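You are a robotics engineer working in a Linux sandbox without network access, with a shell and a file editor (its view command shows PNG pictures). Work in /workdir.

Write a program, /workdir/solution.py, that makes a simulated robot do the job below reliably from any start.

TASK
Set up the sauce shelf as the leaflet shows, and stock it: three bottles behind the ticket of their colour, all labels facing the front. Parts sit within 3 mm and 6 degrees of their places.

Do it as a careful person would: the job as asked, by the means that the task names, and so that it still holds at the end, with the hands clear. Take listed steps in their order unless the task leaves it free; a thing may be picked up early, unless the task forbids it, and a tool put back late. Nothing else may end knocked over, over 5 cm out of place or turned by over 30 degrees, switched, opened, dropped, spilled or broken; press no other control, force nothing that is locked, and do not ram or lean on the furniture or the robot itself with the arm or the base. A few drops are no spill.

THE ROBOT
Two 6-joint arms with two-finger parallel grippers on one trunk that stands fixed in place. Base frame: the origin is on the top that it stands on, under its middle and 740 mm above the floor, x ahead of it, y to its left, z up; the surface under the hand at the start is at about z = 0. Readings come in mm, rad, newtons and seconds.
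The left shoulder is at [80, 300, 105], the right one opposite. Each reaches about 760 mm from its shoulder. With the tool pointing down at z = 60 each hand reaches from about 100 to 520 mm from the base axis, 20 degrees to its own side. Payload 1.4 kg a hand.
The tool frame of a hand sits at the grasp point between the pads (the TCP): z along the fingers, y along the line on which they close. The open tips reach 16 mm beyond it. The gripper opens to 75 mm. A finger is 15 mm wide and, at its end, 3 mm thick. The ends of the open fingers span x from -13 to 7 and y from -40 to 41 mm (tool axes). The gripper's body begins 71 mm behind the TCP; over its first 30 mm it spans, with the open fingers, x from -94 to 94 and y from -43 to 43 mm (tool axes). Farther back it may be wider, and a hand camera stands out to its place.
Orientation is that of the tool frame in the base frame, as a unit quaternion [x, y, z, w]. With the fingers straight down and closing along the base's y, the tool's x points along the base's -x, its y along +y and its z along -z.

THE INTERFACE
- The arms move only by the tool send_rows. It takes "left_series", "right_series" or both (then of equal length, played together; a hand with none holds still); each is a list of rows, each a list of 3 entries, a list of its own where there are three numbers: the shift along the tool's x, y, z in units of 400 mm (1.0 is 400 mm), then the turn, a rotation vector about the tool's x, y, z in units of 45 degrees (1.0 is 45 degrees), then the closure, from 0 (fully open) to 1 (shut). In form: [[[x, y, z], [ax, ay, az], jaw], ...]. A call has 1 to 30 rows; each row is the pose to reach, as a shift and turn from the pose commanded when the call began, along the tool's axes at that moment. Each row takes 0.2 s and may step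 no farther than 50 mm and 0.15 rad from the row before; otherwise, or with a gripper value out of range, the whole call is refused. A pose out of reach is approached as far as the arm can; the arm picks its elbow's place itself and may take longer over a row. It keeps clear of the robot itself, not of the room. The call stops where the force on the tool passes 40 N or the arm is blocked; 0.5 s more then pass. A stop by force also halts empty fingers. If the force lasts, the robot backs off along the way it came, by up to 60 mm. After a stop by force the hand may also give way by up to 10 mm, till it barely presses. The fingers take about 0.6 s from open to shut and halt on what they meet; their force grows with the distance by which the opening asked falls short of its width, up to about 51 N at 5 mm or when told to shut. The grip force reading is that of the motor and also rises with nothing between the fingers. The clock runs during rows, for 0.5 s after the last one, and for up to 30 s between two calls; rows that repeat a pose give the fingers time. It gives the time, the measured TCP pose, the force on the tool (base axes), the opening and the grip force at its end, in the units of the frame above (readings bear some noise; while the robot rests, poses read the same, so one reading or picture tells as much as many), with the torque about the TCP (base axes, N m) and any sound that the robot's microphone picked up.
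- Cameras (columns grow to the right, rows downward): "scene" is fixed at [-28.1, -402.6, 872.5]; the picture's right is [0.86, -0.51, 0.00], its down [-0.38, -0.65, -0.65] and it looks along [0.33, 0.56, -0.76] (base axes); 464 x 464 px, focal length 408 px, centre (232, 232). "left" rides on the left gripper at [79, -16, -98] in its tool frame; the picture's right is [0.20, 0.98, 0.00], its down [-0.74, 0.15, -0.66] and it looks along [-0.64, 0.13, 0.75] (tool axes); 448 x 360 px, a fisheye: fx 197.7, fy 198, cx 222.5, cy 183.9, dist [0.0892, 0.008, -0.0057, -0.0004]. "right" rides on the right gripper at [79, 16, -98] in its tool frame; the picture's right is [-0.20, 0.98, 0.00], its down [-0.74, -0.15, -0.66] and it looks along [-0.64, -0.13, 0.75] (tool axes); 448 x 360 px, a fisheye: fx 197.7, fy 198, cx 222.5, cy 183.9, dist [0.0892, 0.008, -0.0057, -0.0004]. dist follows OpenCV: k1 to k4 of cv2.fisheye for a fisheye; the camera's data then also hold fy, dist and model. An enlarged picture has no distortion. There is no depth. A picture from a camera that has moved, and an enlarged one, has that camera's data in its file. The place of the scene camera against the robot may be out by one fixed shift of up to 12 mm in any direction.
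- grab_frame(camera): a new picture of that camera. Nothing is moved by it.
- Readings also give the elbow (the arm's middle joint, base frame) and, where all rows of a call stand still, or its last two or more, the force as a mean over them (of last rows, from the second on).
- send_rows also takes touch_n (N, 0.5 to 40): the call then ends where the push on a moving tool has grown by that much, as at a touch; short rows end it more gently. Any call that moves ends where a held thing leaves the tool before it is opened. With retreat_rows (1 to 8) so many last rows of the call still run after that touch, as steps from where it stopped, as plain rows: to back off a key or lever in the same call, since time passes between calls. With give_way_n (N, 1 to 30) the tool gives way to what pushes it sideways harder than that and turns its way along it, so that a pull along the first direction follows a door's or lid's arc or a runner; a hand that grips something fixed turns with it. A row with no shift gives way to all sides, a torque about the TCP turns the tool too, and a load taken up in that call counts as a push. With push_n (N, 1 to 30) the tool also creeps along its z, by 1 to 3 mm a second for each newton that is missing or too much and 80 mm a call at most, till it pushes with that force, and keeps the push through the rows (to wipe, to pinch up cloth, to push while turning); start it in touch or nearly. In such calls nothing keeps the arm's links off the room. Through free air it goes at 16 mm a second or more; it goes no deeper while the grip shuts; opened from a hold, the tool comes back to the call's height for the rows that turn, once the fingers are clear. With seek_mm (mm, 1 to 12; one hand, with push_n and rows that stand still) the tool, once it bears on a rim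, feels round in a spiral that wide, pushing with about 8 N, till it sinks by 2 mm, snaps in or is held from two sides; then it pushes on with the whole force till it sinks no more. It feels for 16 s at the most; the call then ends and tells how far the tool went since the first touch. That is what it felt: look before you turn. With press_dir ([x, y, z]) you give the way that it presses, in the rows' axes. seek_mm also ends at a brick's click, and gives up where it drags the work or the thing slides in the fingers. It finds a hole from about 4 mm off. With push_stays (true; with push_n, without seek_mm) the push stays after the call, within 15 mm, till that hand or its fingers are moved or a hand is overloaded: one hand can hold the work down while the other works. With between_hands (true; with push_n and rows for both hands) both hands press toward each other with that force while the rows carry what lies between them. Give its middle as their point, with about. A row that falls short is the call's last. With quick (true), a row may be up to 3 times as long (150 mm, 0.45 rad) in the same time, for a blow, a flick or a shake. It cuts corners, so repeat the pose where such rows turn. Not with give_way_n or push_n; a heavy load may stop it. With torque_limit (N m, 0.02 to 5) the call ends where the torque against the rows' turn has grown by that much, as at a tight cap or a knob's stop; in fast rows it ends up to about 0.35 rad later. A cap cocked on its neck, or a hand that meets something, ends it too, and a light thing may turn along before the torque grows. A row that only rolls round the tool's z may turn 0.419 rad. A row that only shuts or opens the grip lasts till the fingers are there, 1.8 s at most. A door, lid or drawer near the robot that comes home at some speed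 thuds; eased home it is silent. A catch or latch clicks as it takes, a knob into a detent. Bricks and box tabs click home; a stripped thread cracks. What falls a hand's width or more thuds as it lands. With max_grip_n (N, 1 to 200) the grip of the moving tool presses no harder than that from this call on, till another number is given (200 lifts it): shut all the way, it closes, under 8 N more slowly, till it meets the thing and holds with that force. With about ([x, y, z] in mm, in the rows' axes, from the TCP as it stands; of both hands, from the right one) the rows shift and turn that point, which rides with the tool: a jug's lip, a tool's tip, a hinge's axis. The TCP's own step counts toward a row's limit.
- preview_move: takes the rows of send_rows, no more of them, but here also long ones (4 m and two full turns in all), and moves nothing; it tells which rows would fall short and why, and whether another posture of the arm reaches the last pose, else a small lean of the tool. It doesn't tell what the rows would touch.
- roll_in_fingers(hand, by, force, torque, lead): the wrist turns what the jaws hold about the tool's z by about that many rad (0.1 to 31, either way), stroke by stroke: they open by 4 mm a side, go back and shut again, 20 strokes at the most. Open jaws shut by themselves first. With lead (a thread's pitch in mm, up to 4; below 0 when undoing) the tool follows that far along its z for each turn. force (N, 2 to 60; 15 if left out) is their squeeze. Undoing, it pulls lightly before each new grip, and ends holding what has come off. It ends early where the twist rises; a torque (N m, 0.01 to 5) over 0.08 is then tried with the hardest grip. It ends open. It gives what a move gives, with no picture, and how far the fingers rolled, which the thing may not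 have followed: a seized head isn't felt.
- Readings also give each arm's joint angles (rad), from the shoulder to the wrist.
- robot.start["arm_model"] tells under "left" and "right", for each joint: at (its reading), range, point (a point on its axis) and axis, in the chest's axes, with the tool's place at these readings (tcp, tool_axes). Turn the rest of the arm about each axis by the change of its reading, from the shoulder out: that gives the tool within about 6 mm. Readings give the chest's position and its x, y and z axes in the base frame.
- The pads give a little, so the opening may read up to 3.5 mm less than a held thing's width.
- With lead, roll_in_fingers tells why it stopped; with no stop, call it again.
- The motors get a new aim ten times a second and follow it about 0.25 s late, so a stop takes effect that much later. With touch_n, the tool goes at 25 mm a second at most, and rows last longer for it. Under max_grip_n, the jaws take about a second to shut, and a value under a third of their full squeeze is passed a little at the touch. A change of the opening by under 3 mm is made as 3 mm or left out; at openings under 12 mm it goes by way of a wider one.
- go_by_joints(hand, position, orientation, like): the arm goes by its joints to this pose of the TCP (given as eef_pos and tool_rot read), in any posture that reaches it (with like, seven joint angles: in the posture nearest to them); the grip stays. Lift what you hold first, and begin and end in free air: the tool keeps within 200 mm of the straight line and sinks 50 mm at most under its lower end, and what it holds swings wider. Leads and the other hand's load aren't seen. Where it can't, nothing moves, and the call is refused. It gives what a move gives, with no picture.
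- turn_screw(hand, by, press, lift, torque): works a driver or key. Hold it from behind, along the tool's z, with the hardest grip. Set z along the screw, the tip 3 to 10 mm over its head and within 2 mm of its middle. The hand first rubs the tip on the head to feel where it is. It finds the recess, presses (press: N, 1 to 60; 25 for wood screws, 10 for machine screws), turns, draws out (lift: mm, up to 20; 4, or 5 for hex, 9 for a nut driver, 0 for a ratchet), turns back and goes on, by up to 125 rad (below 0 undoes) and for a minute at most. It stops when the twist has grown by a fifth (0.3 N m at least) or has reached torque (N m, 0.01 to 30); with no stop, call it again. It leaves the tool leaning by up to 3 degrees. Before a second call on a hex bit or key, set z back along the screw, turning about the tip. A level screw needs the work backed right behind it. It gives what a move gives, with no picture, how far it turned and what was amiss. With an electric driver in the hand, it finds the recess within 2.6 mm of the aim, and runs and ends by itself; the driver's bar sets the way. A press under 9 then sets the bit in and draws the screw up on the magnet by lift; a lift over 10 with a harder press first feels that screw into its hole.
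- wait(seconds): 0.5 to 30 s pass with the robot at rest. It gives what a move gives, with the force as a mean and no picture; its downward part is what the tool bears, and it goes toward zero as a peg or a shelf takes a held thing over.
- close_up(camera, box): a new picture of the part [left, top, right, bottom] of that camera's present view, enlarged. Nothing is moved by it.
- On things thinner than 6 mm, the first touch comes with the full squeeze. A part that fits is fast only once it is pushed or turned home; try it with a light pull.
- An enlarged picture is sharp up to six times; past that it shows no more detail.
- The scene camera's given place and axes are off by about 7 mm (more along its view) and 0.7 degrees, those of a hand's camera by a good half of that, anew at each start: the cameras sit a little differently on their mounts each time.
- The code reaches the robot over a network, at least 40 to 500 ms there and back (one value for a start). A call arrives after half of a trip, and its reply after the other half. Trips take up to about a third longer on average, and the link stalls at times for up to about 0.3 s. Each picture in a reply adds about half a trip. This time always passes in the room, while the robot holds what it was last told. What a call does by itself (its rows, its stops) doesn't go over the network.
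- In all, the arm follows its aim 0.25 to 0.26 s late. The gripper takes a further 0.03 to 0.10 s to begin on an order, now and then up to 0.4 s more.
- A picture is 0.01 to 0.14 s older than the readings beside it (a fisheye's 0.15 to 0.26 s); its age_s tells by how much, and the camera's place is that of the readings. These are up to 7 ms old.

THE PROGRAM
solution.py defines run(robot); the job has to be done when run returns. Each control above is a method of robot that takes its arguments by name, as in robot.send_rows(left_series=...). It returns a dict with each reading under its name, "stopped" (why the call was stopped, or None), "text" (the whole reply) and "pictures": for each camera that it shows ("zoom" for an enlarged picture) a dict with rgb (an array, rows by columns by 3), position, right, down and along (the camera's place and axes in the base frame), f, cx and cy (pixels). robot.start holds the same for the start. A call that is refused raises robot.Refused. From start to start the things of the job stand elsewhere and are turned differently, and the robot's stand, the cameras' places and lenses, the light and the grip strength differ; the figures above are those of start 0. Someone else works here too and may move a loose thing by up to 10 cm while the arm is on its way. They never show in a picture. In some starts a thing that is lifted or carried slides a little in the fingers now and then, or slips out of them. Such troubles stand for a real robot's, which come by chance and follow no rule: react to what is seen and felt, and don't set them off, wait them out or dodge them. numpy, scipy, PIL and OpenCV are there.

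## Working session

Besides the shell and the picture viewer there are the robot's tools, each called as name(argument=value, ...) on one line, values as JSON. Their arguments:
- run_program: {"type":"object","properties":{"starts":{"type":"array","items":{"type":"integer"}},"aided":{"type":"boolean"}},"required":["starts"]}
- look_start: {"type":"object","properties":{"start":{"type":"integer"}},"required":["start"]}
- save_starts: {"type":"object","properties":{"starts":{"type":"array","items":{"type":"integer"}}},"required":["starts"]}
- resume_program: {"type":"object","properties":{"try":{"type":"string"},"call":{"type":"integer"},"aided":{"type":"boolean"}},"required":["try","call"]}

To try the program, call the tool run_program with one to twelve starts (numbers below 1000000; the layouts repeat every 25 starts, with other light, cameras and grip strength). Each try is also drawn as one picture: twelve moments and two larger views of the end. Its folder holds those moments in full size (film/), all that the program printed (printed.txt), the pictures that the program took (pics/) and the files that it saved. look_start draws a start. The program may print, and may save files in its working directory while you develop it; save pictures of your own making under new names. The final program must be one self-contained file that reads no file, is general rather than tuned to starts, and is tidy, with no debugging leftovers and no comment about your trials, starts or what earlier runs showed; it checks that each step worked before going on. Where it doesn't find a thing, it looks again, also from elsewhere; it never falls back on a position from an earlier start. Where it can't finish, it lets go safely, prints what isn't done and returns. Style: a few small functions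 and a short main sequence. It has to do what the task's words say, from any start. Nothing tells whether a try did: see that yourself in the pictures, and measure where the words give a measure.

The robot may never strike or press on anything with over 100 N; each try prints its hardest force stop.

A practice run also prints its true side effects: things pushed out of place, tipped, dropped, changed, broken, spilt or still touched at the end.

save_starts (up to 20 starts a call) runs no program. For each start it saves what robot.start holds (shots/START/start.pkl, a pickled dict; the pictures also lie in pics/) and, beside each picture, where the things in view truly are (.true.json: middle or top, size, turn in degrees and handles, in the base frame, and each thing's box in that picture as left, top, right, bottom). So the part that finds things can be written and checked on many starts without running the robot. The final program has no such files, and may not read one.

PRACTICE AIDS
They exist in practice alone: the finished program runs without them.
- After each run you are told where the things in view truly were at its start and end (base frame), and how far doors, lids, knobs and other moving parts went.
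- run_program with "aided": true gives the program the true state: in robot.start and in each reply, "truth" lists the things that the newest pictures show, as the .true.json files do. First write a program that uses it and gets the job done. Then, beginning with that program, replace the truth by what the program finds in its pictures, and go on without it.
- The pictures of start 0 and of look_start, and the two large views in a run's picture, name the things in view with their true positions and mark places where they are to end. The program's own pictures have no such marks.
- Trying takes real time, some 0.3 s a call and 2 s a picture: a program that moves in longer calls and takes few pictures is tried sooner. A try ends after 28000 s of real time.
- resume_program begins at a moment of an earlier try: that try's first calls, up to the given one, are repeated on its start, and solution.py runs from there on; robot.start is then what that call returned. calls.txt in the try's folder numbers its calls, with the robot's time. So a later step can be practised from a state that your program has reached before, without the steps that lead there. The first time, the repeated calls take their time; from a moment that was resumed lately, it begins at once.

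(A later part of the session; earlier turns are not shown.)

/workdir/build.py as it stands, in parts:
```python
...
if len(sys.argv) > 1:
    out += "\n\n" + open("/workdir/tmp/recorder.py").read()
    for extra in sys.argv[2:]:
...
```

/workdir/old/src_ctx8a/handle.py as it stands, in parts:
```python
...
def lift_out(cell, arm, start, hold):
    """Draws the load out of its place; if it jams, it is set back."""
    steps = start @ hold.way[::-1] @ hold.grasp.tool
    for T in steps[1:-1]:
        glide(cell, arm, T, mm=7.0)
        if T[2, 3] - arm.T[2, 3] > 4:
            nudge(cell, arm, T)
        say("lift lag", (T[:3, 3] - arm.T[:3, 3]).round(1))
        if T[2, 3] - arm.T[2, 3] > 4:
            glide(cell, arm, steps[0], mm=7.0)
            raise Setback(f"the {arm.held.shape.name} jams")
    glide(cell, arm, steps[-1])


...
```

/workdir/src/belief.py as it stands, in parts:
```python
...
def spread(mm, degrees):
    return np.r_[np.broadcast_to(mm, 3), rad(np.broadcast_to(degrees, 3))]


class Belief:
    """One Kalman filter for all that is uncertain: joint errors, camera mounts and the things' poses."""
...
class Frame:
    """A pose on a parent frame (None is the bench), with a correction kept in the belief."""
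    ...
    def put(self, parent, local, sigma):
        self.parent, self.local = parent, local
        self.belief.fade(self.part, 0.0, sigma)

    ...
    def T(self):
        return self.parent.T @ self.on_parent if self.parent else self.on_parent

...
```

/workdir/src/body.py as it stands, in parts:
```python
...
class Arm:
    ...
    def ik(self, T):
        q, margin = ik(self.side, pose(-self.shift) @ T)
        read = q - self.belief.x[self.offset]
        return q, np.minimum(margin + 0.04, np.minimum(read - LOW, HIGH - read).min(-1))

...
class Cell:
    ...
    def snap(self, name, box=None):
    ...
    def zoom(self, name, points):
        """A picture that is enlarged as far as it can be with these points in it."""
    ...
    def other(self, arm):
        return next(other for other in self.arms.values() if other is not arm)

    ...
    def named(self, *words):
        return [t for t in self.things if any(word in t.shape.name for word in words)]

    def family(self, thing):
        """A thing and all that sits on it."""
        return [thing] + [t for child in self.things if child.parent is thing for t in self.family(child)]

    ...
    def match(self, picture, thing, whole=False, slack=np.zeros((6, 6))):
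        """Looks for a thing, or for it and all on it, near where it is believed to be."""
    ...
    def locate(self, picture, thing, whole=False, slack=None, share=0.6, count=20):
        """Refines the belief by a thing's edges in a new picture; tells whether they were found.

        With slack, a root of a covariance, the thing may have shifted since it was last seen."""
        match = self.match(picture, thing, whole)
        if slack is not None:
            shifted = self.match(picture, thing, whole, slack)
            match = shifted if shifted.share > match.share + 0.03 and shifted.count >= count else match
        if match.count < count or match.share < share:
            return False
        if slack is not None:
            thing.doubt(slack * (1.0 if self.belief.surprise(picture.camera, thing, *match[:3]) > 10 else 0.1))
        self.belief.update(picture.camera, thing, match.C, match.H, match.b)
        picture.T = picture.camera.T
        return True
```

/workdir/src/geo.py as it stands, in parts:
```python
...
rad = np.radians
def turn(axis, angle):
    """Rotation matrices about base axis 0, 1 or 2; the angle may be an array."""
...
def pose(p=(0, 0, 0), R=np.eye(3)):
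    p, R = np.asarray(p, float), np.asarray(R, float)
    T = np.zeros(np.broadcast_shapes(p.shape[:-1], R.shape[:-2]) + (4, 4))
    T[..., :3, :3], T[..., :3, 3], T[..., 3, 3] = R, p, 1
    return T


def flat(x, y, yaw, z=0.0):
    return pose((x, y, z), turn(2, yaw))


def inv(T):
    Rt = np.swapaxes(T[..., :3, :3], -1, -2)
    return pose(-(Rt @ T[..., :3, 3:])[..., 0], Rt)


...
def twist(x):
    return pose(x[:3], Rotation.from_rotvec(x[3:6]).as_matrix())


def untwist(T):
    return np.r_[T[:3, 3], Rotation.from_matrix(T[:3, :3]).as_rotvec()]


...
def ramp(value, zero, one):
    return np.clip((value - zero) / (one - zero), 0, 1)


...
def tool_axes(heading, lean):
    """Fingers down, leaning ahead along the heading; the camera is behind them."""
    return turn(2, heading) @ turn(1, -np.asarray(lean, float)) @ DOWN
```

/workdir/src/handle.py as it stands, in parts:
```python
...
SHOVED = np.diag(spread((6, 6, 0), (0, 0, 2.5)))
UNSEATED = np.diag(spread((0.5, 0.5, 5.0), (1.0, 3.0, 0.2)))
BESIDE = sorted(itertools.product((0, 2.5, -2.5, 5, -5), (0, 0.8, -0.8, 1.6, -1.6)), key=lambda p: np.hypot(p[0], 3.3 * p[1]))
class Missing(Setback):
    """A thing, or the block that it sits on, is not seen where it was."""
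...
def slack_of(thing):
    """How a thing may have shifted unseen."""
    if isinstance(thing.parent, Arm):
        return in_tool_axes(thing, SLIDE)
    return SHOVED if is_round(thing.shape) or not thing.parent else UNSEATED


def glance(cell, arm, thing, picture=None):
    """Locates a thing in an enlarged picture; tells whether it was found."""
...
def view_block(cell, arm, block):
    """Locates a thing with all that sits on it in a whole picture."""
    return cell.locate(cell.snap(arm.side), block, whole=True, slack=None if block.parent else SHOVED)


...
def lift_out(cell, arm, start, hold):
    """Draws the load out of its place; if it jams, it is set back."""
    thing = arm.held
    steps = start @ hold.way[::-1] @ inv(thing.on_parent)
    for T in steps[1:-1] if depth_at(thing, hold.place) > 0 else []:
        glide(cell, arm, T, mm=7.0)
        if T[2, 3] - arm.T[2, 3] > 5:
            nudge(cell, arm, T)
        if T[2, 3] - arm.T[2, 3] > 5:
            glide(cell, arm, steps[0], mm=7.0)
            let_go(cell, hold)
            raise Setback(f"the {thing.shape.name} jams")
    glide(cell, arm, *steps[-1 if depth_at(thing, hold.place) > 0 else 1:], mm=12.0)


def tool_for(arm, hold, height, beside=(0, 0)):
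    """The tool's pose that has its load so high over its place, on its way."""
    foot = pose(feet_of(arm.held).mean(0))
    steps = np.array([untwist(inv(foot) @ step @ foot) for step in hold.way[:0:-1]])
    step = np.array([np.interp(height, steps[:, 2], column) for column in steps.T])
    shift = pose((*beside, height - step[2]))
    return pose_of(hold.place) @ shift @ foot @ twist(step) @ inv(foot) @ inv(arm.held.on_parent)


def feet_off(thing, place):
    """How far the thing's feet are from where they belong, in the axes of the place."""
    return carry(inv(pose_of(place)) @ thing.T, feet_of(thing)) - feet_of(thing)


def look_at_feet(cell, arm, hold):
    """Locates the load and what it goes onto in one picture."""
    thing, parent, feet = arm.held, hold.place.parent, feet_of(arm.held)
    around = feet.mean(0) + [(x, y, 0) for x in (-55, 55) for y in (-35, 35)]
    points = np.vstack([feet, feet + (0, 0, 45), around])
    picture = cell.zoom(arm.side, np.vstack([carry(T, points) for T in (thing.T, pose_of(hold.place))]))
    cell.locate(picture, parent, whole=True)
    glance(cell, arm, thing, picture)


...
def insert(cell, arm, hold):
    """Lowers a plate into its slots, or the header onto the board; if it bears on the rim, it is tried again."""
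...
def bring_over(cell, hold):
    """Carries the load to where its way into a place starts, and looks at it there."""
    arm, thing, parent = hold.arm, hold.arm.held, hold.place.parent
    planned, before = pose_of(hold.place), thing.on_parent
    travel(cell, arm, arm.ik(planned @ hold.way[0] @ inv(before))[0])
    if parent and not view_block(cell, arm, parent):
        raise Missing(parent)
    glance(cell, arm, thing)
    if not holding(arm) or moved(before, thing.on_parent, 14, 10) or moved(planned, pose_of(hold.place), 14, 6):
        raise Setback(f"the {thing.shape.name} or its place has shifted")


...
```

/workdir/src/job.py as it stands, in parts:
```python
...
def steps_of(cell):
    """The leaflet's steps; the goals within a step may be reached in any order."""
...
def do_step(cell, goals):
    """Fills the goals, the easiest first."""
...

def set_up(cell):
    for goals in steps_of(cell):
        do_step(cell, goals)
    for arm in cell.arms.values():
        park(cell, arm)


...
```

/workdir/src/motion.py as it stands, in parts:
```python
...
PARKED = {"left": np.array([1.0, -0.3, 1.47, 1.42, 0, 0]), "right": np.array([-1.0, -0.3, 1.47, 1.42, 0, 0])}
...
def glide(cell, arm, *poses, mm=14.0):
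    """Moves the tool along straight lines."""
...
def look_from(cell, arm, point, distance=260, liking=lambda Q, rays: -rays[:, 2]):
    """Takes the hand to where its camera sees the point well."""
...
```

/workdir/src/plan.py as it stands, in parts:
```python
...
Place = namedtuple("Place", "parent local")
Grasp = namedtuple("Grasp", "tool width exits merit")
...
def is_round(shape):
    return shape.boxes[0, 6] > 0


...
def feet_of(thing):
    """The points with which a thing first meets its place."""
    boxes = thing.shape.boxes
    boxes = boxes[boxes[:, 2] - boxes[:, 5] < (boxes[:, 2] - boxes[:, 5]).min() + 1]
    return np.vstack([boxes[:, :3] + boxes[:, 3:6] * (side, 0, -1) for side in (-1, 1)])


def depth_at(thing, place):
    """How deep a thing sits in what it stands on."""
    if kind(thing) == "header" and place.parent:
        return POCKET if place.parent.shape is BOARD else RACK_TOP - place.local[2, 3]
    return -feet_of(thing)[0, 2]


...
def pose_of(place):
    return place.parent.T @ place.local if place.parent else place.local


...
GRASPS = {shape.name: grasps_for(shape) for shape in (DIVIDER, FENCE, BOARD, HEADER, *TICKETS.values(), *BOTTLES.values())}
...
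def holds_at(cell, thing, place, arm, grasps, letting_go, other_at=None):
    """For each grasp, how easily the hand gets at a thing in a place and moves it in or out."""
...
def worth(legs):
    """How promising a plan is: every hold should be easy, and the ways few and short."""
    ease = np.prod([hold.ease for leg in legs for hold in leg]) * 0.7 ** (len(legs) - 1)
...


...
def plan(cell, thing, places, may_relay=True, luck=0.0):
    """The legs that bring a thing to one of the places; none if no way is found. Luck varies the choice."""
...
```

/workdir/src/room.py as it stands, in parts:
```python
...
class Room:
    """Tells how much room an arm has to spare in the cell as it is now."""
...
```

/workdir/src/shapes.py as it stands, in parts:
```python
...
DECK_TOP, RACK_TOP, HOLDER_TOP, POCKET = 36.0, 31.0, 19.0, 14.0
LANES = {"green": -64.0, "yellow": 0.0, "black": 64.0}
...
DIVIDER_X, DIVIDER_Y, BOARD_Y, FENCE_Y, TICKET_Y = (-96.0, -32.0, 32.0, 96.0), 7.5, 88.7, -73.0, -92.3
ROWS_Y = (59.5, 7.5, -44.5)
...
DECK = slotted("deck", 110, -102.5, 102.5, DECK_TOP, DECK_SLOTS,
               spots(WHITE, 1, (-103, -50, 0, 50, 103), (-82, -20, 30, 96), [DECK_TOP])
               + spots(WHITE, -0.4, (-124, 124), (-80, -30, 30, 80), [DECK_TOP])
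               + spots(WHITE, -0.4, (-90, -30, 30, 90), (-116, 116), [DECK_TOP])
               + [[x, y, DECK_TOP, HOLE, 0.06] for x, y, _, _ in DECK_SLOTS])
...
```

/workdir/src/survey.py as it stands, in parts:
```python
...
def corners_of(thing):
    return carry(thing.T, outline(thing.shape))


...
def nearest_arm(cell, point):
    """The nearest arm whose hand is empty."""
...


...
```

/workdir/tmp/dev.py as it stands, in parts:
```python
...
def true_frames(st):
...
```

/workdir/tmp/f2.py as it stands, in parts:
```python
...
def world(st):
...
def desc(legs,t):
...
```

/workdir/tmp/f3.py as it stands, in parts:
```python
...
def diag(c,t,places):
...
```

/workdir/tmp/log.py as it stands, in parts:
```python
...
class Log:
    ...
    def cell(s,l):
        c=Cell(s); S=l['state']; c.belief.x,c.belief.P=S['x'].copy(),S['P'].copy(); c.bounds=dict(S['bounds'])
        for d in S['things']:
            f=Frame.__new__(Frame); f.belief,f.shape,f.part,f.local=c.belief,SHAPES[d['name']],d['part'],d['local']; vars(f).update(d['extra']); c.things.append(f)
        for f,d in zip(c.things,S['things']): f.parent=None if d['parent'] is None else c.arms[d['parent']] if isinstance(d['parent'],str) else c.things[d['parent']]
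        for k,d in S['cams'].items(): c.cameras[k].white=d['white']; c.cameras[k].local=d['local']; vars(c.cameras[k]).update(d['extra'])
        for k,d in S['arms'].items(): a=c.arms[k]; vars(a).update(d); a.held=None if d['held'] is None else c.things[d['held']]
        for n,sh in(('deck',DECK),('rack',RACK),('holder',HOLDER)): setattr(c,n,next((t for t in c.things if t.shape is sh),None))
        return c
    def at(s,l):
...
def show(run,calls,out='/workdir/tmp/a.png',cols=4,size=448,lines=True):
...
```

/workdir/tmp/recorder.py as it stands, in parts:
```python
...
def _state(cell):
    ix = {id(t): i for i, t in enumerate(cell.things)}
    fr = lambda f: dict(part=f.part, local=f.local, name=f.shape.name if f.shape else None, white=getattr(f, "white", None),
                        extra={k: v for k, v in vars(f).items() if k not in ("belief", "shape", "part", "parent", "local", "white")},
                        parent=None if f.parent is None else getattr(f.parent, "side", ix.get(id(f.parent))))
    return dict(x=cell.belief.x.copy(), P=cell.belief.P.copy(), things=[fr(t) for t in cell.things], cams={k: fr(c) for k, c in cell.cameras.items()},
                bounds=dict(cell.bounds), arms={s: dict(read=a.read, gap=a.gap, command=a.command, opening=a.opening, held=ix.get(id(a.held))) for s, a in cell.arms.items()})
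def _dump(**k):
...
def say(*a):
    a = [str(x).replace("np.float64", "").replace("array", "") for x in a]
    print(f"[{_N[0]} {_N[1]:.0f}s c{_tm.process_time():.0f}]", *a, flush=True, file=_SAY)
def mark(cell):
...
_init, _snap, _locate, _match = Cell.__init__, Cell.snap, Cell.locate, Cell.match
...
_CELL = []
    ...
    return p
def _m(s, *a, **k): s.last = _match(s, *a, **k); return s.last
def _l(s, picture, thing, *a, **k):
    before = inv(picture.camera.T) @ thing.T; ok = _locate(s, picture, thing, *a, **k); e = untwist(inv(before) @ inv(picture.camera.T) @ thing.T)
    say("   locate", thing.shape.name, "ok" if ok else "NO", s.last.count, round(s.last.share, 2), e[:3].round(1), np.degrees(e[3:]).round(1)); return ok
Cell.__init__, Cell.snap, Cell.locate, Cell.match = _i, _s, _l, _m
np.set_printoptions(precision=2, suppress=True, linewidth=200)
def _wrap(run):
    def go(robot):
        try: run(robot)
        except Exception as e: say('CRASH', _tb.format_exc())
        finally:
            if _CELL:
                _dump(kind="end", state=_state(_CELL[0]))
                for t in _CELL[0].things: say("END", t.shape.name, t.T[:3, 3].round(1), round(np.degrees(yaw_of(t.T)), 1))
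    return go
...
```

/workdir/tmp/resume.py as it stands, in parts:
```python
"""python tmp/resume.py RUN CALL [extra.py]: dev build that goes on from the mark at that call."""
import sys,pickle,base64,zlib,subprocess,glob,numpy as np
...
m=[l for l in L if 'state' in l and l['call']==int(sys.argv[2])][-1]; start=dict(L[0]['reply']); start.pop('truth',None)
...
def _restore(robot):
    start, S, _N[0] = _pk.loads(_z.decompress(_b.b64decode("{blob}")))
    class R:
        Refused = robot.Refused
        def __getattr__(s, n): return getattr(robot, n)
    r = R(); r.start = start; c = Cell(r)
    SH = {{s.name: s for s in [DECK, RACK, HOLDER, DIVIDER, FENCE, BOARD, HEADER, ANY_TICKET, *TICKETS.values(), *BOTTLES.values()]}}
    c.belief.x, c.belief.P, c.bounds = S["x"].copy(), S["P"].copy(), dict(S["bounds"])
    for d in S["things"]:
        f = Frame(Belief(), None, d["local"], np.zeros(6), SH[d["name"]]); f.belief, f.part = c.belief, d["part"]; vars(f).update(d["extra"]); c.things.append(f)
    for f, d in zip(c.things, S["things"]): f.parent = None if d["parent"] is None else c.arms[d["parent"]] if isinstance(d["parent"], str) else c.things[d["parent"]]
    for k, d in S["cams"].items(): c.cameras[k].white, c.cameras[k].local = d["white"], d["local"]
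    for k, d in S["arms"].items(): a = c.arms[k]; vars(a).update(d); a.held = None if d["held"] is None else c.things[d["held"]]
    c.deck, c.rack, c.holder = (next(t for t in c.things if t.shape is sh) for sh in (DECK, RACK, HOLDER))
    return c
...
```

```bash
cd /workdir && grep -c "parent not found" runs/020*/say.txt; grep -c "load not found" runs/020*/say.txt; grep -B1 "parent not found" runs/020*/say.txt | grep locate; python - <<'EOF'
def edit(p, *pairs):
    s=open(p).read()
    for a,b in pairs:
        assert s.count(a)==1,(p,a,s.count(a))
        s=s.replace(a,b)
    open(p,'w').write(s)
edit('src/handle.py',
('''    for T in steps[1:-1] if depth_at(thing, hold.place) > 0 else []:
''','''    for T in steps[1:-1]:
'''),
("    glide(cell, arm, *steps[-1 if depth_at(thing, hold.place) > 0 else 1:], mm=12.0)\n","    glide(cell, arm, steps[-1])\n"),
('''    """The tool's pose that has its load so high over its place, on its way."""
    foot = pose(feet_of(arm.held).mean(0))
    steps = np.array([untwist(inv(foot) @ step @ foot) for step in hold.way[:0:-1]])
    step = np.array([np.interp(height, steps[:, 2], column) for column in steps.T])
    shift = pose((*beside, height - step[2]))
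    return pose_of(hold.place) @ shift @ foot @ twist(step) @ inv(foot) @ inv(arm.held.on_parent)
''','''    """The tool's pose that has its load so high over its place, leaning as on its way."""
    foot = pose(feet_of(arm.held).mean(0))
    steps = inv(foot) @ hold.way[::-1] @ foot
    lean = np.interp(height, steps[:, 2, 3], np.arcsin(steps[:, 2, 1]))
    return pose_of(hold.place) @ foot @ pose((*beside, height), turn(0, lean)) @ inv(foot) @ inv(arm.held.on_parent)
'''),
("slack=None if block.parent else SHOVED)","slack=slack_of(block))"),
("UNSEATED = np.diag(spread((0.5, 0.5, 5.0), (1.0, 3.0, 0.2)))","UNSEATED = np.diag(spread((0.5, 0.5, 4.0), (2.0, 2.0, 0.2)))"),
("feet + (0, 0, 45), around]","feet + (0, 0, 118 if is_round(thing.shape) else 45), around]"),
("    cell.locate(picture, parent, whole=True)\n","    cell.locate(picture, parent, whole=True, slack=UNSEATED if parent.parent else None)\n"),
)
edit('src/job.py',
('''def set_up(cell):
    for goals in steps_of(cell):
        do_step(cell, goals)
''','''def review(cell):
    """Looks the shelf over from two sides."""
    point = at(cell.deck.T, (0, 0, 100))
    for angle in (-0.6, 0.6):
        arm, ahead = nearest_arm(cell, point), cell.deck.T[:3, :3] @ turn(2, angle)[:, 1]
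        if look_from(cell, arm, point, 280, lambda Q, rays: 2 * rays @ ahead - rays[:, 2]) and view_block(cell, arm, cell.deck):
            picture = cell.zoom(arm.side, np.vstack([corners_of(thing) for thing in cell.family(cell.deck)]))
            for thing in cell.family(cell.deck)[1:]:
                glance(cell, arm, thing, picture)


def set_up(cell):
    for goals in steps_of(cell):
        do_step(cell, goals)
    review(cell)
'''))
edit('tmp/recorder.py',
('''def _m(s, *a, **k): s.last = _match(s, *a, **k); return s.last
''','''def _m(s, *a, **k): m = _match(s, *a, **k); s.last = getattr(s, "last", []) + [(m.count, round(m.share, 2))]; return m
'''),
('''    before = inv(picture.camera.T) @ thing.T; ok''','''    s.last = []; before = inv(picture.camera.T) @ thing.T; ok'''),
('''s.last.count, round(s.last.share, 2), e[:3]''','''s.last, e[:3]'''),
('''def _wrap(run):''','''def _after(name, f, before=None):
    g = globals().get(name)
    def w(*a, **k):
        if before: before(*a, **k)
        r = g(*a, **k); f(r, *a, **k); return r
    globals()[name] = w
def _hold(h): return (h.arm.side[0], round(h.ease, 2), h.grasp.tool[:3, 3].round(), round(np.degrees(np.arctan2(-h.grasp.tool[2, 0], -h.grasp.tool[2, 2]))), round(h.grasp.width), h.way[0, 1:3, 3].round())
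def _deg(x): return (x * [1, 1, 1, 57.3, 57.3, 57.3]).round(1)
_H = [None]
_after("choose", lambda r, *a: say("PLAN", r[0].shape.name, [_hold(h) for leg in r[1] for h in leg]), lambda cell, *a: mark(cell))
_after("insert", lambda *a: None, lambda cell, arm, hold: _H.__setitem__(0, hold))
_after("swoop", lambda r, cell, arm, *a: say("swoop", feet_off(arm.held, _H[0].place)[[0, -1]].round(1).tolist(), (r * 1000).round()))
_after("lower", lambda r, cell, arm, hold, a, b: say("lower", b, feet_off(arm.held, hold.place)[[0, -1]].round(1).tolist()))
_after("look_at_feet", lambda r, cell, arm, hold: say("feet", feet_off(arm.held, hold.place)[[0, -1]].round(1).tolist()))
_after("stand", lambda r, cell, arm, hold: say("stood", feet_off(arm.held, hold.place).round(1).tolist()))
_after("pick_up", lambda r, cell, thing, hold: say("HELD gap", hold.arm.gap, _deg(untwist(thing.local @ hold.grasp.tool))))
_after("let_go", lambda r, cell, hold: say("SITS", _H[1].shape.name, _deg(untwist(inv(hold.place.local) @ _H[1].on_parent))), lambda cell, hold: _H.__setitem__(slice(1, 2), [hold.arm.held]))
_after("recover", lambda *a: None, lambda cell, trouble: (say("SETBACK", trouble), cell.snap("scene")))
_after("review", lambda r, cell: [say("REVIEW", t.shape.name, _deg(untwist(t.on_parent))) for t in cell.family(cell.deck)[1:]], mark)
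def _wrap(run):'''),
('''        except Exception as e: say('CRASH', _tb.format_exc())
''','''        except Exception as e: say('CRASH', _tb.format_exc())
        else: say("FINISHED")
'''),
('''                _dump(kind="end", state=_state(_CELL[0]))
''','''                _CELL[0].snap("scene"); _dump(kind="end", state=_state(_CELL[0]))
'''),
("dict(read=a.read, gap=a.gap,","dict(read=a.read, gap=a.gap, grasp=a.grasp and tuple(a.grasp),"),
('''if k not in ("belief", "shape", "part", "parent", "local", "white")},''','''if k not in ("belief", "shape", "part", "parent", "local", "white", "home")},
                        home=f.home and (ix.get(id(f.home.parent)), f.home.local),'''),
)
edit('tmp/resume.py',
('''    c.deck, c.rack, c.holder =''','''    for a in c.arms.values(): a.grasp = a.grasp and Grasp(*a.grasp)
    for f, d in zip(c.things, S["things"]): f.home = d.get("home") and Place(None if d["home"][0] is None else c.things[d["home"][0]], d["home"][1])
    c.deck, c.rack, c.holder ='''))
edit('tmp/log.py',
('''f=Frame.__new__(Frame); f.belief''','''f=Frame(Belief(),None,d['local'],np.zeros(6)); f.belief'''),
('''        for n,sh in(('deck',DECK)''','''        for a in c.arms.values(): a.grasp=a.grasp and Grasp(*a.grasp)
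        for f,d in zip(c.things,S['things']): f.home=d.get('home') and Place(None if d['home'][0] is None else c.things[d['home'][0]],d['home'][1])
        for n,sh in(('deck',DECK)'''))
EOF
cat tmp/f2.py; cat tmp/world.py
```

```text
runs/020_start0/say.txt:0
runs/020_start1/say.txt:0
runs/020_start18/say.txt:0
runs/020_start3/say.txt:0
runs/020_start4/say.txt:0
runs/020_start9/say.txt:1
runs/020_start0/say.txt:0
runs/020_start1/say.txt:0
runs/020_start18/say.txt:0
runs/020_start3/say.txt:0
runs/020_start4/say.txt:0
runs/020_start9/say.txt:0
runs/020_start9/say.txt-[370 591s c48]    locate board NO 0 0.0 [-0.  0.  0.] [0. 0. 0.]
from log import *
def world(st):
    R=[r for r in glob.glob(f'/workdir/runs/01[67]_start{st}') if st not in (0,1) and not('016' in r and st in(7,14,22))]
    G=Log(sorted(R)[-1] if R else '017_start5'); c=G.end(); T=truth(st)
    black=[b.T for b in c.named('black bottle')] if R else []
    for b in c.named('bottle'): c.remove(b)
    c.belief.x[:]=0 if not R else c.belief.x
    if not R:
        d,r=true_frames(st); c.deck.put(None,d,np.zeros(6)); c.rack.put(None,r,np.zeros(6))
        tk=[t for t in T if 'ticket' in t['name']]; c.holder.put(None,flat(*np.mean([t['centre'][:2] for t in tk],0),rad(tk[0]['yaw'])+np.pi),np.zeros(6))
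        c.bounds['leaflet']=flat(max(530,d[0,3]+165),d[1,3]+40,-np.pi/2),c.bounds['leaflet'][1]; c.bounds['side wall']=fixed(box((-600,at(r,(0,110,0))[1]+165,0),(1400,1400,900)))
    for t in T:
        if 'bottle' in t['name']: c.add(BOTTLES['green' if 'mild' in t['name'] else 'yellow'],None,flat(*t['centre'][:2],rad(t['yaw'])),np.zeros(6))
    oy=np.median([b.T[1,3] for b in c.named('bottle')])+75
    for p in ([(b[0,3],b[1,3]) for b in black] if R else [(305,oy+7),(470,oy-80),(400,oy-165),(200,oy+120),(470,oy-170)]):
        if len(c.named('black bottle'))<3 and (R or not taken_by(c,35)(np.array([[*p,0.]]))[0]): c.add(BOTTLES['black'],None,flat(*p,rad(c.rng.uniform(-170,-10))),np.zeros(6))
    for t,n in zip(c.named('ticket'),('yellow','black','green')):
        if t.shape is ANY_TICKET: t.shape=TICKETS[n]; t.put(c.holder,t.local@flat(0,0,np.pi*(c.holder.T[0,1]<0)),SEATED)
        t.local[2,3]=HOLDER_TOP
    for t in c.named('divider','fence','board'): t.local[2,3]=RACK_TOP
    wy=at(c.rack.T,(0,110,0))[1]+175; c.bounds['side wall']=fixed(box((-600,max(800,np.ceil(wy/100-0.1)*100)-10,0),(1400,1400,900)))
    c.bounds.pop('kit',None); c.bounds['unseen']=fixed(box((220,-900,0),(520,min(b.T[1,3] for b in c.named('bottle'))-60,110)))
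    for a in c.arms.values(): a.read=PARKED[a.side]
    return c
def lean(G): return np.degrees(np.arctan2(-G[2,0],-G[2,2]))
def desc(legs,t):
    if not legs: return 'NONE'
    f=lambda m:f"{m.pick.arm.side[0].upper()}l{lean(m.pick.grasp.tool):.0f}"+('' if kind(t)=='bottle' else 'E' if m.pick.grasp.width>40 else f"x{m.pick.grasp.tool[0,3]:.0f}")+(f"z{m.pick.grasp.tool[2,3]:.0f}" if kind(t)=='board' else '')
    return f"{legs[0].pick.ease:.2f}"[1:]+'>'.join(map(f,legs))+f"{legs[-1].put.ease:.2f}"[1:]
def do(c,t,places,o):
    legs=plan(c,t,places); o.append(desc(legs,t))
    t.put(*(legs[-1].put.place if legs else places[0]),np.zeros(6)); return legs
def both(p,*xyz): return [Place(p,flat(xyz[0],xyz[1],xyz[2]+a,xyz[3])) for a in(0,np.pi)]
if __name__=='__main__':
  for st in map(int,sys.argv[2:]):
    c=world(st); t0=time.time(); o=[]; d=c.deck
    for t,x in zip(c.named('divider'),sorted(DIVIDER_X,key=lambda x:at(d.T,(x,0,0))[1])): do(c,t,both(d,x,DIVIDER_Y,np.pi/2,DECK_TOP),o)
    o=[] if 'NONE' not in o else o
    b,=c.named('board'); o.append('B'); do(c,b,both(d,0,BOARD_Y,0,DECK_TOP),o); b.put(d,flat(0,BOARD_Y,0,DECK_TOP),np.zeros(6))
    o.append('H'); do(c,c.named('header')[0],[Place(b,flat(0,0,0,150-POCKET))],o)
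    o.append('F'); do(c,c.named('fence')[0],both(d,0,FENCE_Y,0,DECK_TOP),o); o.append('T')
    todo=dict(LANES)
    while todo:
        P={n:plan(c,c.named(n+' ticket')[0],[Place(d,flat(x,TICKET_Y,0,DECK_TOP))]) for n,x in todo.items()}
        n=max(P,key=lambda n:worth(P[n]) if P[n] else 0); t=c.named(n+' ticket')[0]; o.append(n[0]+desc(P[n],t)); t.put(d,flat(todo.pop(n),TICKET_Y,0,DECK_TOP),np.zeros(6))
    if 'b' in sys.argv[1]:
      o.append('\n    ')
      for y in ROWS_Y:
        for n,x in LANES.items():
            B=[b for b in c.named(n+' bottle') if b.parent is None]
            if B: do(c,min(B,key=lambda b:norm(b.T[:2,3]-(250,50))),[Place(d,flat(x,y,0,DECK_TOP))],o)
        o.append('|')
    print(st,xyy(d.T).round(),' '.join(o),f'{time.time()-t0:.0f}s',flush=True)
from dev import *
from room import *
class Fake:
    def __init__(s,st): s.start=pickle.load(open(f'/workdir/shots/{st%25}/start.pkl','rb'))
PARK={'left':np.array([1.0,-.2,1.45,1.42,0,0]),'right':np.array([-1.0,-.2,1.45,1.42,0,0])}
def world(st,Cell=Cell):
    cell=Cell(Fake(st)); D,K=true_frames(st); th=truth(st); Z=ON_BENCH*spread(2,1)
    cell.deck=cell.add(DECK,None,D,Z); cell.rack=cell.add(RACK,None,K,Z); fill_rack(cell,cell.rack)
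    tk=[t for t in th if t['name']=='price ticket']; c=np.mean([t['centre'][:2] for t in tk],0)
    if st==7: c=np.array(tk[1]['centre'][:2],float)
    H=cell.holder=cell.add(HOLDER,None,flat(*c,rad(tk[0]['yaw'])),Z)
    for x,n in zip(IN_HOLDER,('yellow','black','green')): cell.add(TICKETS[n],H,flat(x,0,0,HOLDER_TOP),SEATED)
    B=[t for t in th if 'bottle' in t['name']]
    for t in B: cell.add(BOTTLES['green' if 'mild' in t['name'] else 'yellow'],None,flat(*t['centre'][:2],rad(t['yaw'])),Z)
    m=sorted([t['centre'] for t in B if 'medium' in t['name']])[1]
    for d,y in (((-82,82),-80),((82,0),-120),((0,-88),-50)):
        p=np.array(m[:2])+d
        for k in range(30):
            if min(distances(np.array([[*p,20]]),t.T,t.shape.boxes)[0] for t in cell.things)>40: break
            p=np.array(m[:2])+d+cell.rng.normal(0,4*k+1,2)
        cell.add(BOTTLES['black'],None,flat(*p,rad(y)),Z)
    lx=max(D[0,3]+165,500)
    cell.add(LEAFLET,None,flat(lx,D[1,3],-np.pi/2),Z)
    ymin=min(t.T[1,3] for t in cell.things if 'bottle' in t.shape.name)
    cell.bounds={'mast':(np.eye(4),np.array([box((-65,-50,0),(50,50,700),50)])),'kit':(np.eye(4),np.array([box((200,-900,0),(900,ymin-60,105))])),
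      'wall':(np.eye(4),np.array([box((lx+160,-900,0),(1200,1200,900)),box((-500,at(K,(0,109,0))[1]+160,0),(1200,1500,900))]))}
    for s,a in cell.arms.items(): a.read=PARK[s].copy()
    return cell
```

```bash
cd /workdir && python - <<'EOF'
def edit(p, *pairs):
    s=open(p).read()
    for a,b in pairs:
        assert s.count(a)==1,(p,a,s.count(a))
        s=s.replace(a,b)
    open(p,'w').write(s)
edit('src/body.py',
('''        """Refines the belief by a thing's edges in a new picture; tells whether they were found.

        With slack,''','''        """Refines the belief by a thing's edges in a new picture; tells whether they fit, or None if too few show.

        With slack,'''),
('''        if match.count < count or match.share < share:
            return False
''','''        if match.count < count:
            return None
        if match.share < share:
            return False
'''))
edit('src/handle.py',
('''    if parent and not view_block(cell, arm, parent):
        raise Missing(parent)
''','''    if parent and not view_block(cell, arm, parent):
        if view_block(cell, arm, parent.parent or parent) is False:
            raise Missing(parent)
'''))
EOF
cat > tmp/edit.py <<'EOF'
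def edit(p, *pairs):
    p='/workdir/'+p; s=open(p).read()
    for a,b in pairs:
        assert s.count(a)==1,(p,a,s.count(a))
        s=s.replace(a,b)
    open(p,'w').write(s)
EOF
cd tmp && (OMP_NUM_THREADS=1 timeout 550 python f2.py b 0 3 5 7 > o1.txt 2>&1 & OMP_NUM_THREADS=1 timeout 550 python f2.py b 1 14 18 23 > o2.txt 2>&1; wait; cat o1.txt o2.txt)
```

```text
0 [288. 204. -94.] B .96Ll30x0z120.58 H .89Ll60x0>Rl60x31.80 F .99Ll20x0.99 T y.96Ll-0x0.70 b.96Ll-0x0.70 g.99Ll10x0.66 
     .98Rl30>Ll50.92 .98Rl30>Ll50.92 .92Ll50.92 | .89Ll30.98 .89Ll30.98 .85Rl40.95 | .85Rl40>Ll35.77 .87Ll35.82 .95Rl40.76 | 12s
3 [ 376.  270. -175.] B .96Ll30x0z120.96 H .96Ll30x0>Rl70x61.59 F .99Ll20x0.99 T b.46Ll-10E.46 g.33Ll-10E.46 y.99Rl10x0>Ll-10E.41 
     .98Rl30>Ll50.92 .88Ll60.88 .92Rl50>Ll50.73 | .96Ll30.98 .97Rl35>Ll40.95 NONE | .95Rl40>Ll20.84 .95Ll35.69 .93Rl45>Ll30.79 | 32s
5 [382. 191.  75.] B .72Ll10x29z95.73 H .96Ll-0x0>Rl90x-90.55 F .99Ll10x0.79 T b.99Ll20x0.57 y.96Ll-0x0.55 g.99Rl20x0>Ll-0x0.50 
     NONE NONE NONE | .95Rl40>Ll30.94 .87Rl35>Rl60.72 .93Rl45>Ll30.90 | .88Rl60.60 .87Ll35.76 .98Rl30>Ll30.77 | 13s
7 [354. 380. -90.] B .68Ll50x0z140>Rl80x85z140.11 H .96Ll30x0>Rl90x90.45 F .99Ll20x0.99 T b.96Ll-0x0.59 y.46Ll-10E>Ll-0x0.70 g.46Rl-10E>Ll-10x0.53 
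     .92Ll50.92 .92Ll50.92 .92Ll50.92 | .98Ll30.98 .95Ll40.95 .89Ll20.98 | .89Ll30.84 .87Ll30.84 .95Ll40.81 | 9s
1 [286. 188. -80.] B .94Ll40x0z120.88 H .89Ll60x0.75 F .99Ll20x0.99 T y.96Ll-0x0.70 b.99Ll10x0.66 g.99Ll20x0.59 
     .98Rl30>Ll50.92 .97Rl35>Ll50.92 .92Rl50.92 | .98Ll30.98 .95Rl40.95 .87Rl35.97 | NONE .89Ll30.79 .98Rl30.79 | 7s
14 [372. 284.  -4.] B .92Ll30x0z120.96 H .96Ll30x0.95 F .78Ll30x60.78 T y.93Ll-0x0.70 b.96Ll-0x0.67 g.87Ll30x-7.32 
     .82Ll50.31 .89Rl30>Ll60.50 .82Ll50.38 | .89Ll30.98 .97Ll35.97 .87Ll35.76 | .88Rl60.75 .87Ll35>Ll20.84 .93Ll45.75 | 11s
18 [378. 196. -85.] B .66Ll60x0z140.66 H .94Ll40x0>Rl80x61.66 F .99Ll20x0.99 T b.96Ll-0x0.70 g.96Ll-0x0.70 y.96Ll-0x0.70 
     .98Rl30>Ll50.92 .97Rl35>Ll50.92 .92Ll50.92 | .97Ll35.97 .89Ll30.98 .85Rl40.95 | .80Ll60.71 .92Rl50.64 .98Rl30.84 | 7s
23 [339. 199. -10.] B .89Ll50x0z120.91 H .96Ll30x0.96 F .99Ll20x0.99 T y.96Ll-0x0.70 b.99Ll20x0.59 g.94Ll40x0.53 
     .92Rl50.92 .97Rl35>Rl60.88 .88Rl60.88 | .88Rl60.88 .93Ll45.93 .80Rl60.88 | .85Rl40.81 .87Rl35>Rl45.79 .95Rl40.81 | 9s
```

```bash
cd /workdir/tmp && cat > f11.py <<'EOF'
from f2 import *
def stocked(st):
    c=world(st); d=c.deck
    for t,x in zip(c.named('divider'),DIVIDER_X): t.put(d,flat(x,DIVIDER_Y,np.pi/2,DECK_TOP),np.zeros(6))
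    b,=c.named('board'); b.put(d,flat(0,BOARD_Y,0,DECK_TOP),np.zeros(6)); c.named('header')[0].put(b,flat(0,0,0,136),np.zeros(6))
    c.named('fence')[0].put(d,flat(0,FENCE_Y,0,DECK_TOP),np.zeros(6))
    for n,x in LANES.items(): c.named(n+' ticket')[0].put(d,flat(x,TICKET_Y,0,DECK_TOP),np.zeros(6))
    return c
if __name__=='__main__':
  for st in map(int,sys.argv[1:]):
    c=stocked(st); d=c.deck
    for y in ROWS_Y:
        for n,x in LANES.items():
            B=[b for b in c.named(n+' bottle') if b.parent is None]; P=Place(d,flat(x,y,0,DECK_TOP)); t=B[0]
            H=[h for a in c.arms.values() for h in holds_at(c,t,P,a,GRASPS[t.shape.name],True) if h.ease]
            L=[plan(c,b,[P]) for b in B]
            print(st,n,y,len(H),[(h.arm.side[0],round(h.ease,2),round(lean(h.grasp.tool)),round(h.way[0,1,3])) for h in sorted(H,key=lambda h:-h.ease)[:2]],[desc(l,t) for l in L],flush=True)
            B[np.argmax([worth(l) if l else 0 for l in L])].put(*P,np.zeros(6))
EOF
(OMP_NUM_THREADS=1 python f11.py 5 14 > o1.txt 2>&1 & OMP_NUM_THREADS=1 python f11.py 3 1 > o2.txt 2>&1; wait; sed 's/np.float64//g' o1.txt o2.txt)
```

```text
5 green 59.5 0 [] ['NONE', 'NONE', 'NONE']
5 yellow 59.5 0 [] ['NONE', 'NONE', 'NONE']
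5 black 59.5 0 [] ['NONE', 'NONE', 'NONE']
5 green 7.5 34 [('l', (0.94), 30, -39), ('l', (0.9), 30, -39)] ['.95Rl40>Ll30.94', '.84Rl45.76']
5 yellow 7.5 21 [('r', (0.75), 60, -39), ('r', (0.72), 60, -39)] ['.98Rl30>Rl60.75', '.85Ll40>Rl60.75']
5 black 7.5 20 [('l', (0.9), 30, -39), ('l', (0.74), 30, -25)] ['.98Rl30>Ll30.90', '.97Rl35>Ll30.90']
5 green -44.5 35 [('l', (0.79), 45, -110), ('l', (0.79), 30, -25)] ['.95Rl40>Ll30.79']
5 yellow -44.5 22 [('l', (0.77), 30, -25), ('l', (0.76), 35, -25)] ['.82Rl50>Ll30.77']
5 black -44.5 20 [('l', (0.79), 30, -25), ('l', (0.79), 30, -25)] ['.87Ll35>Ll30.79']
14 green 59.5 6 [('l', (0.31), 50, -25), ('l', (0.3), -30, -39)] ['.82Ll50.31', '.92Ll50.31', '.92Rl50>Ll50.31']
14 yellow 59.5 7 [('l', (0.55), -30, -25), ('l', (0.5), 60, -39)] ['.88Ll60.50', '.97Rl35>Ll60.50', '.82Ll50.38']
14 black 59.5 6 [('l', (0.5), 60, -39), ('l', (0.48), -30, -25)] ['.90Rl45>Ll60.50', '.95Rl40>Ll60.50', '.82Ll50.38']
14 green 7.5 93 [('l', (0.98), 20, -39), ('l', (0.98), 20, -39)] ['.97Ll35.97', '.89Rl30>Ll35.97']
14 yellow 7.5 72 [('l', (0.98), 30, -39), ('l', (0.97), 35, -39)] ['.89Ll30.98', '.97Ll35>Ll30.98']
14 black 7.5 50 [('l', (0.98), 30, -39), ('l', (0.97), 35, -39)] ['.93Ll45.93', '.87Ll35.76']
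14 green -44.5 112 [('l', (0.84), 20, -110), ('l', (0.84), 30, -110)] ['.88Rl60.75']
14 yellow -44.5 85 [('l', (0.84), 20, -110), ('l', (0.84), 20, -110)] ['.93Ll40>Ll45.75']
14 black -44.5 57 [('l', (0.84), 30, -110), ('l', (0.82), 30, -110)] ['.89Ll30.84']
3 green 59.5 10 [('l', (0.92), 50, -39), ('l', (0.88), 60, -39)] ['.95Ll40>Ll50.92', '.98Ll30>Ll50.92', '.95Rl40>Ll50.92']
3 yellow 59.5 14 [('l', (0.92), 50, -39), ('l', (0.88), 60, -39)] ['.88Ll60.88', '.95Rl40>Ll50.92', '.97Ll35>Ll50.92']
3 black 59.5 13 [('l', (0.73), 50, -25), ('l', (0.71), 60, -25)] ['.93Ll45>Ll50.73', '.87Rl35>Ll50.73', '.88Rl60>Ll50.73']
3 green 7.5 61 [('l', (0.98), 30, -39), ('l', (0.98), 30, -39)] ['.98Rl30>Ll35.97', '.87Ll35>Ll35.97']
3 yellow 7.5 83 [('l', (0.98), 30, -39), ('l', (0.98), 30, -39)] ['.95Rl40>Ll40.95', '.95Ll35.81']
3 black 7.5 93 [('l', (0.98), 30, -39), ('l', (0.98), 30, -39)] ['.87Rl35>Ll30.98', '.89Ll30.98']
3 green -44.5 65 [('l', (0.84), 20, -110), ('l', (0.81), 40, -110)] ['.95Rl40>Ll40.81']
3 yellow -44.5 88 [('l', (0.84), 20, -110), ('l', (0.79), 30, -25)] ['.95Rl40>Ll20.84']
3 black -44.5 96 [('l', (0.84), 20, -110), ('l', (0.84), 30, -110)] ['.98Rl30>Ll30.84']
1 green 59.5 22 [('l', (0.92), 50, -39), ('l', (0.92), 50, -39)] ['.97Rl35>Ll50.92', '.92Ll50.92', 'NONE']
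1 yellow 59.5 26 [('l', (0.92), 50, -39), ('l', (0.92), 50, -39)] ['.92Ll50.92', '.98Rl30>Ll50.92', '.81Ll50.92']
1 black 59.5 32 [('l', (0.92), 50, -39), ('l', (0.92), 50, -39)] ['.92Rl50.92', '.97Rl35>Rl50.92', '.81Rl50.92']
1 green 7.5 104 [('l', (0.98), 30, -39), ('l', (0.98), 30, -39)] ['.89Ll30.98', 'NONE']
1 yellow 7.5 142 [('l', (0.98), 30, -39), ('l', (0.98), 30, -39)] ['.85Rl40.95', '.89Ll30.98']
1 black 7.5 162 [('l', (0.98), 30, -39), ('l', (0.98), 30, -39)] ['.87Rl35.97', '.98Rl30.98']
1 green -44.5 67 [('l', (0.79), 30, -25), ('l', (0.79), 20, -25)] ['NONE']
1 yellow -44.5 142 [('l', (0.84), 30, -110), ('l', (0.82), 35, -110)] ['.85Rl40.76']
1 black -44.5 176 [('l', (0.84), 30, -110), ('l', (0.84), 30, -110)] ['.89Rl30.79']
```

```bash
cd /workdir/tmp && cat > f12.py <<'EOF'
from f11 import *
import plan as PL
st=int(sys.argv[1]); c=stocked(st); d=c.deck; t=c.named('green bottle')[0]
G=[]
for z in (114,):
  for heading in range(0,360,5):
    for l in range(-40,85,5):
        tool=pose((0,0,z),tool_axes(rad(heading),rad(l))); G.append((heading,l,tool))
for x in LANES.values():
    T=d.T@flat(x,ROWS_Y[0],0,DECK_TOP)
    for a in c.arms.values():
        tools=T@np.array([g[2] for g in G]); Q,m=a.ik(tools); room=Room(c,a,44.4,skip=[t],other_at=PARKED[c.other(a).side]); ok=m>0
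        r=np.full(len(Q),-99.); r[ok]=room(Q[ok]); i=np.argsort(-np.minimum(ramp(m,-.02,.14),ramp(r,-6,4)))[:5]
        print(x,a.side,[(G[k][0],G[k][1],round(m[k],2),round(r[k],1)) for k in i])
EOF
python f12.py 5 | sed 's/np.float64//g'; python f12.py 14 | sed 's/np.float64//g'; python - <<'EOF'
import sys; sys.path.insert(0,'/workdir/tmp')
from f2 import *
for st in (3,5,6,14,15,17,22,23): print(st,xyy(true_frames(st)[0]).round())
EOF
```

```text
-64.0 left [(280, 0, (0.05), (0.2)), (275, 0, (0.05), (2.6)), (270, 0, (0.05), (5.0)), (270, 5, (0.14), (-1.5)), (265, 0, (0.05), (2.6))]
-64.0 right [(225, -30, (0.08), (-2.8)), (220, -25, (0.05), (-2.9)), (230, -35, (0.03), (-2.5)), (230, -40, (0.11), (-3.0)), (225, -35, (0.17), (-3.3))]
0.0 left [(280, 0, (0.06), (0.2)), (275, 0, (0.06), (2.6)), (260, 0, (0.06), (0.2)), (270, 0, (0.06), (5.0)), (265, 0, (0.06), (2.6))]
0.0 right [(45, 65, (0.08), (-3.8)), (45, 70, (0.19), (-3.8)), (40, 70, (0.3), (-3.8)), (40, 65, (0.22), (-4.0)), (35, 70, (0.38), (-4.0))]
64.0 left [(260, 0, (0.06), (0.2)), (265, 0, (0.06), (2.6)), (270, 0, (0.06), (5.0)), (275, 0, (0.06), (2.6)), (280, 0, (0.06), (0.2))]
64.0 right [(35, 70, (0.08), (-4.0)), (30, 75, (0.28), (-4.2)), (35, 75, (0.2), (-4.7)), (25, 80, (0.39), (-4.9)), (30, 70, (0.19), (-5.6))]
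-64.0 left [(265, -35, (0.18), (7.8)), (265, -30, (0.18), (8.5)), (265, -40, (0.18), (7.1)), (265, -25, (0.18), (9.3)), (255, -15, (0.19), (7.4))]
-64.0 right [(75, 70, (0.19), (2.2)), (70, 70, (0.2), (1.0)), (70, 75, (0.28), (1.0)), (65, 80, (0.34), (-0.3)), (65, 70, (0.19), (-0.4))]
0.0 left [(260, -10, (0.15), (10.3)), (255, -10, (0.17), (8.5)), (260, -15, (0.18), (9.3)), (260, -20, (0.21), (8.3)), (260, -25, (0.23), (7.4))]
0.0 right [(65, 75, (0.15), (-1.5)), (65, 80, (0.24), (-1.5)), (70, 75, (0.14), (-4.7)), (355, 5, (-2.46), (-99.0)), (355, 10, (-2.39), (-99.0))]
64.0 left [(265, -35, (0.15), (7.8)), (265, -40, (0.16), (7.1)), (260, -20, (0.15), (8.3)), (260, -25, (0.18), (7.4)), (260, -40, (0.25), (5.2))]
64.0 right [(0, -40, (-3.67), (-99.0)), (0, -35, (-3.59), (-99.0)), (0, -30, (-3.5), (-99.0)), (0, -25, (-3.41), (-99.0)), (0, -20, (-3.31), (-99.0))]
3 [ 377.  269. -175.]
5 [383. 190.  75.]
6 [ 309.  206. -173.]
14 [374. 282.  -3.]
15 [346. 179.  93.]
17 [324. 193.  20.]
22 [279. 294.  97.]
23 [343. 202. -11.]
```

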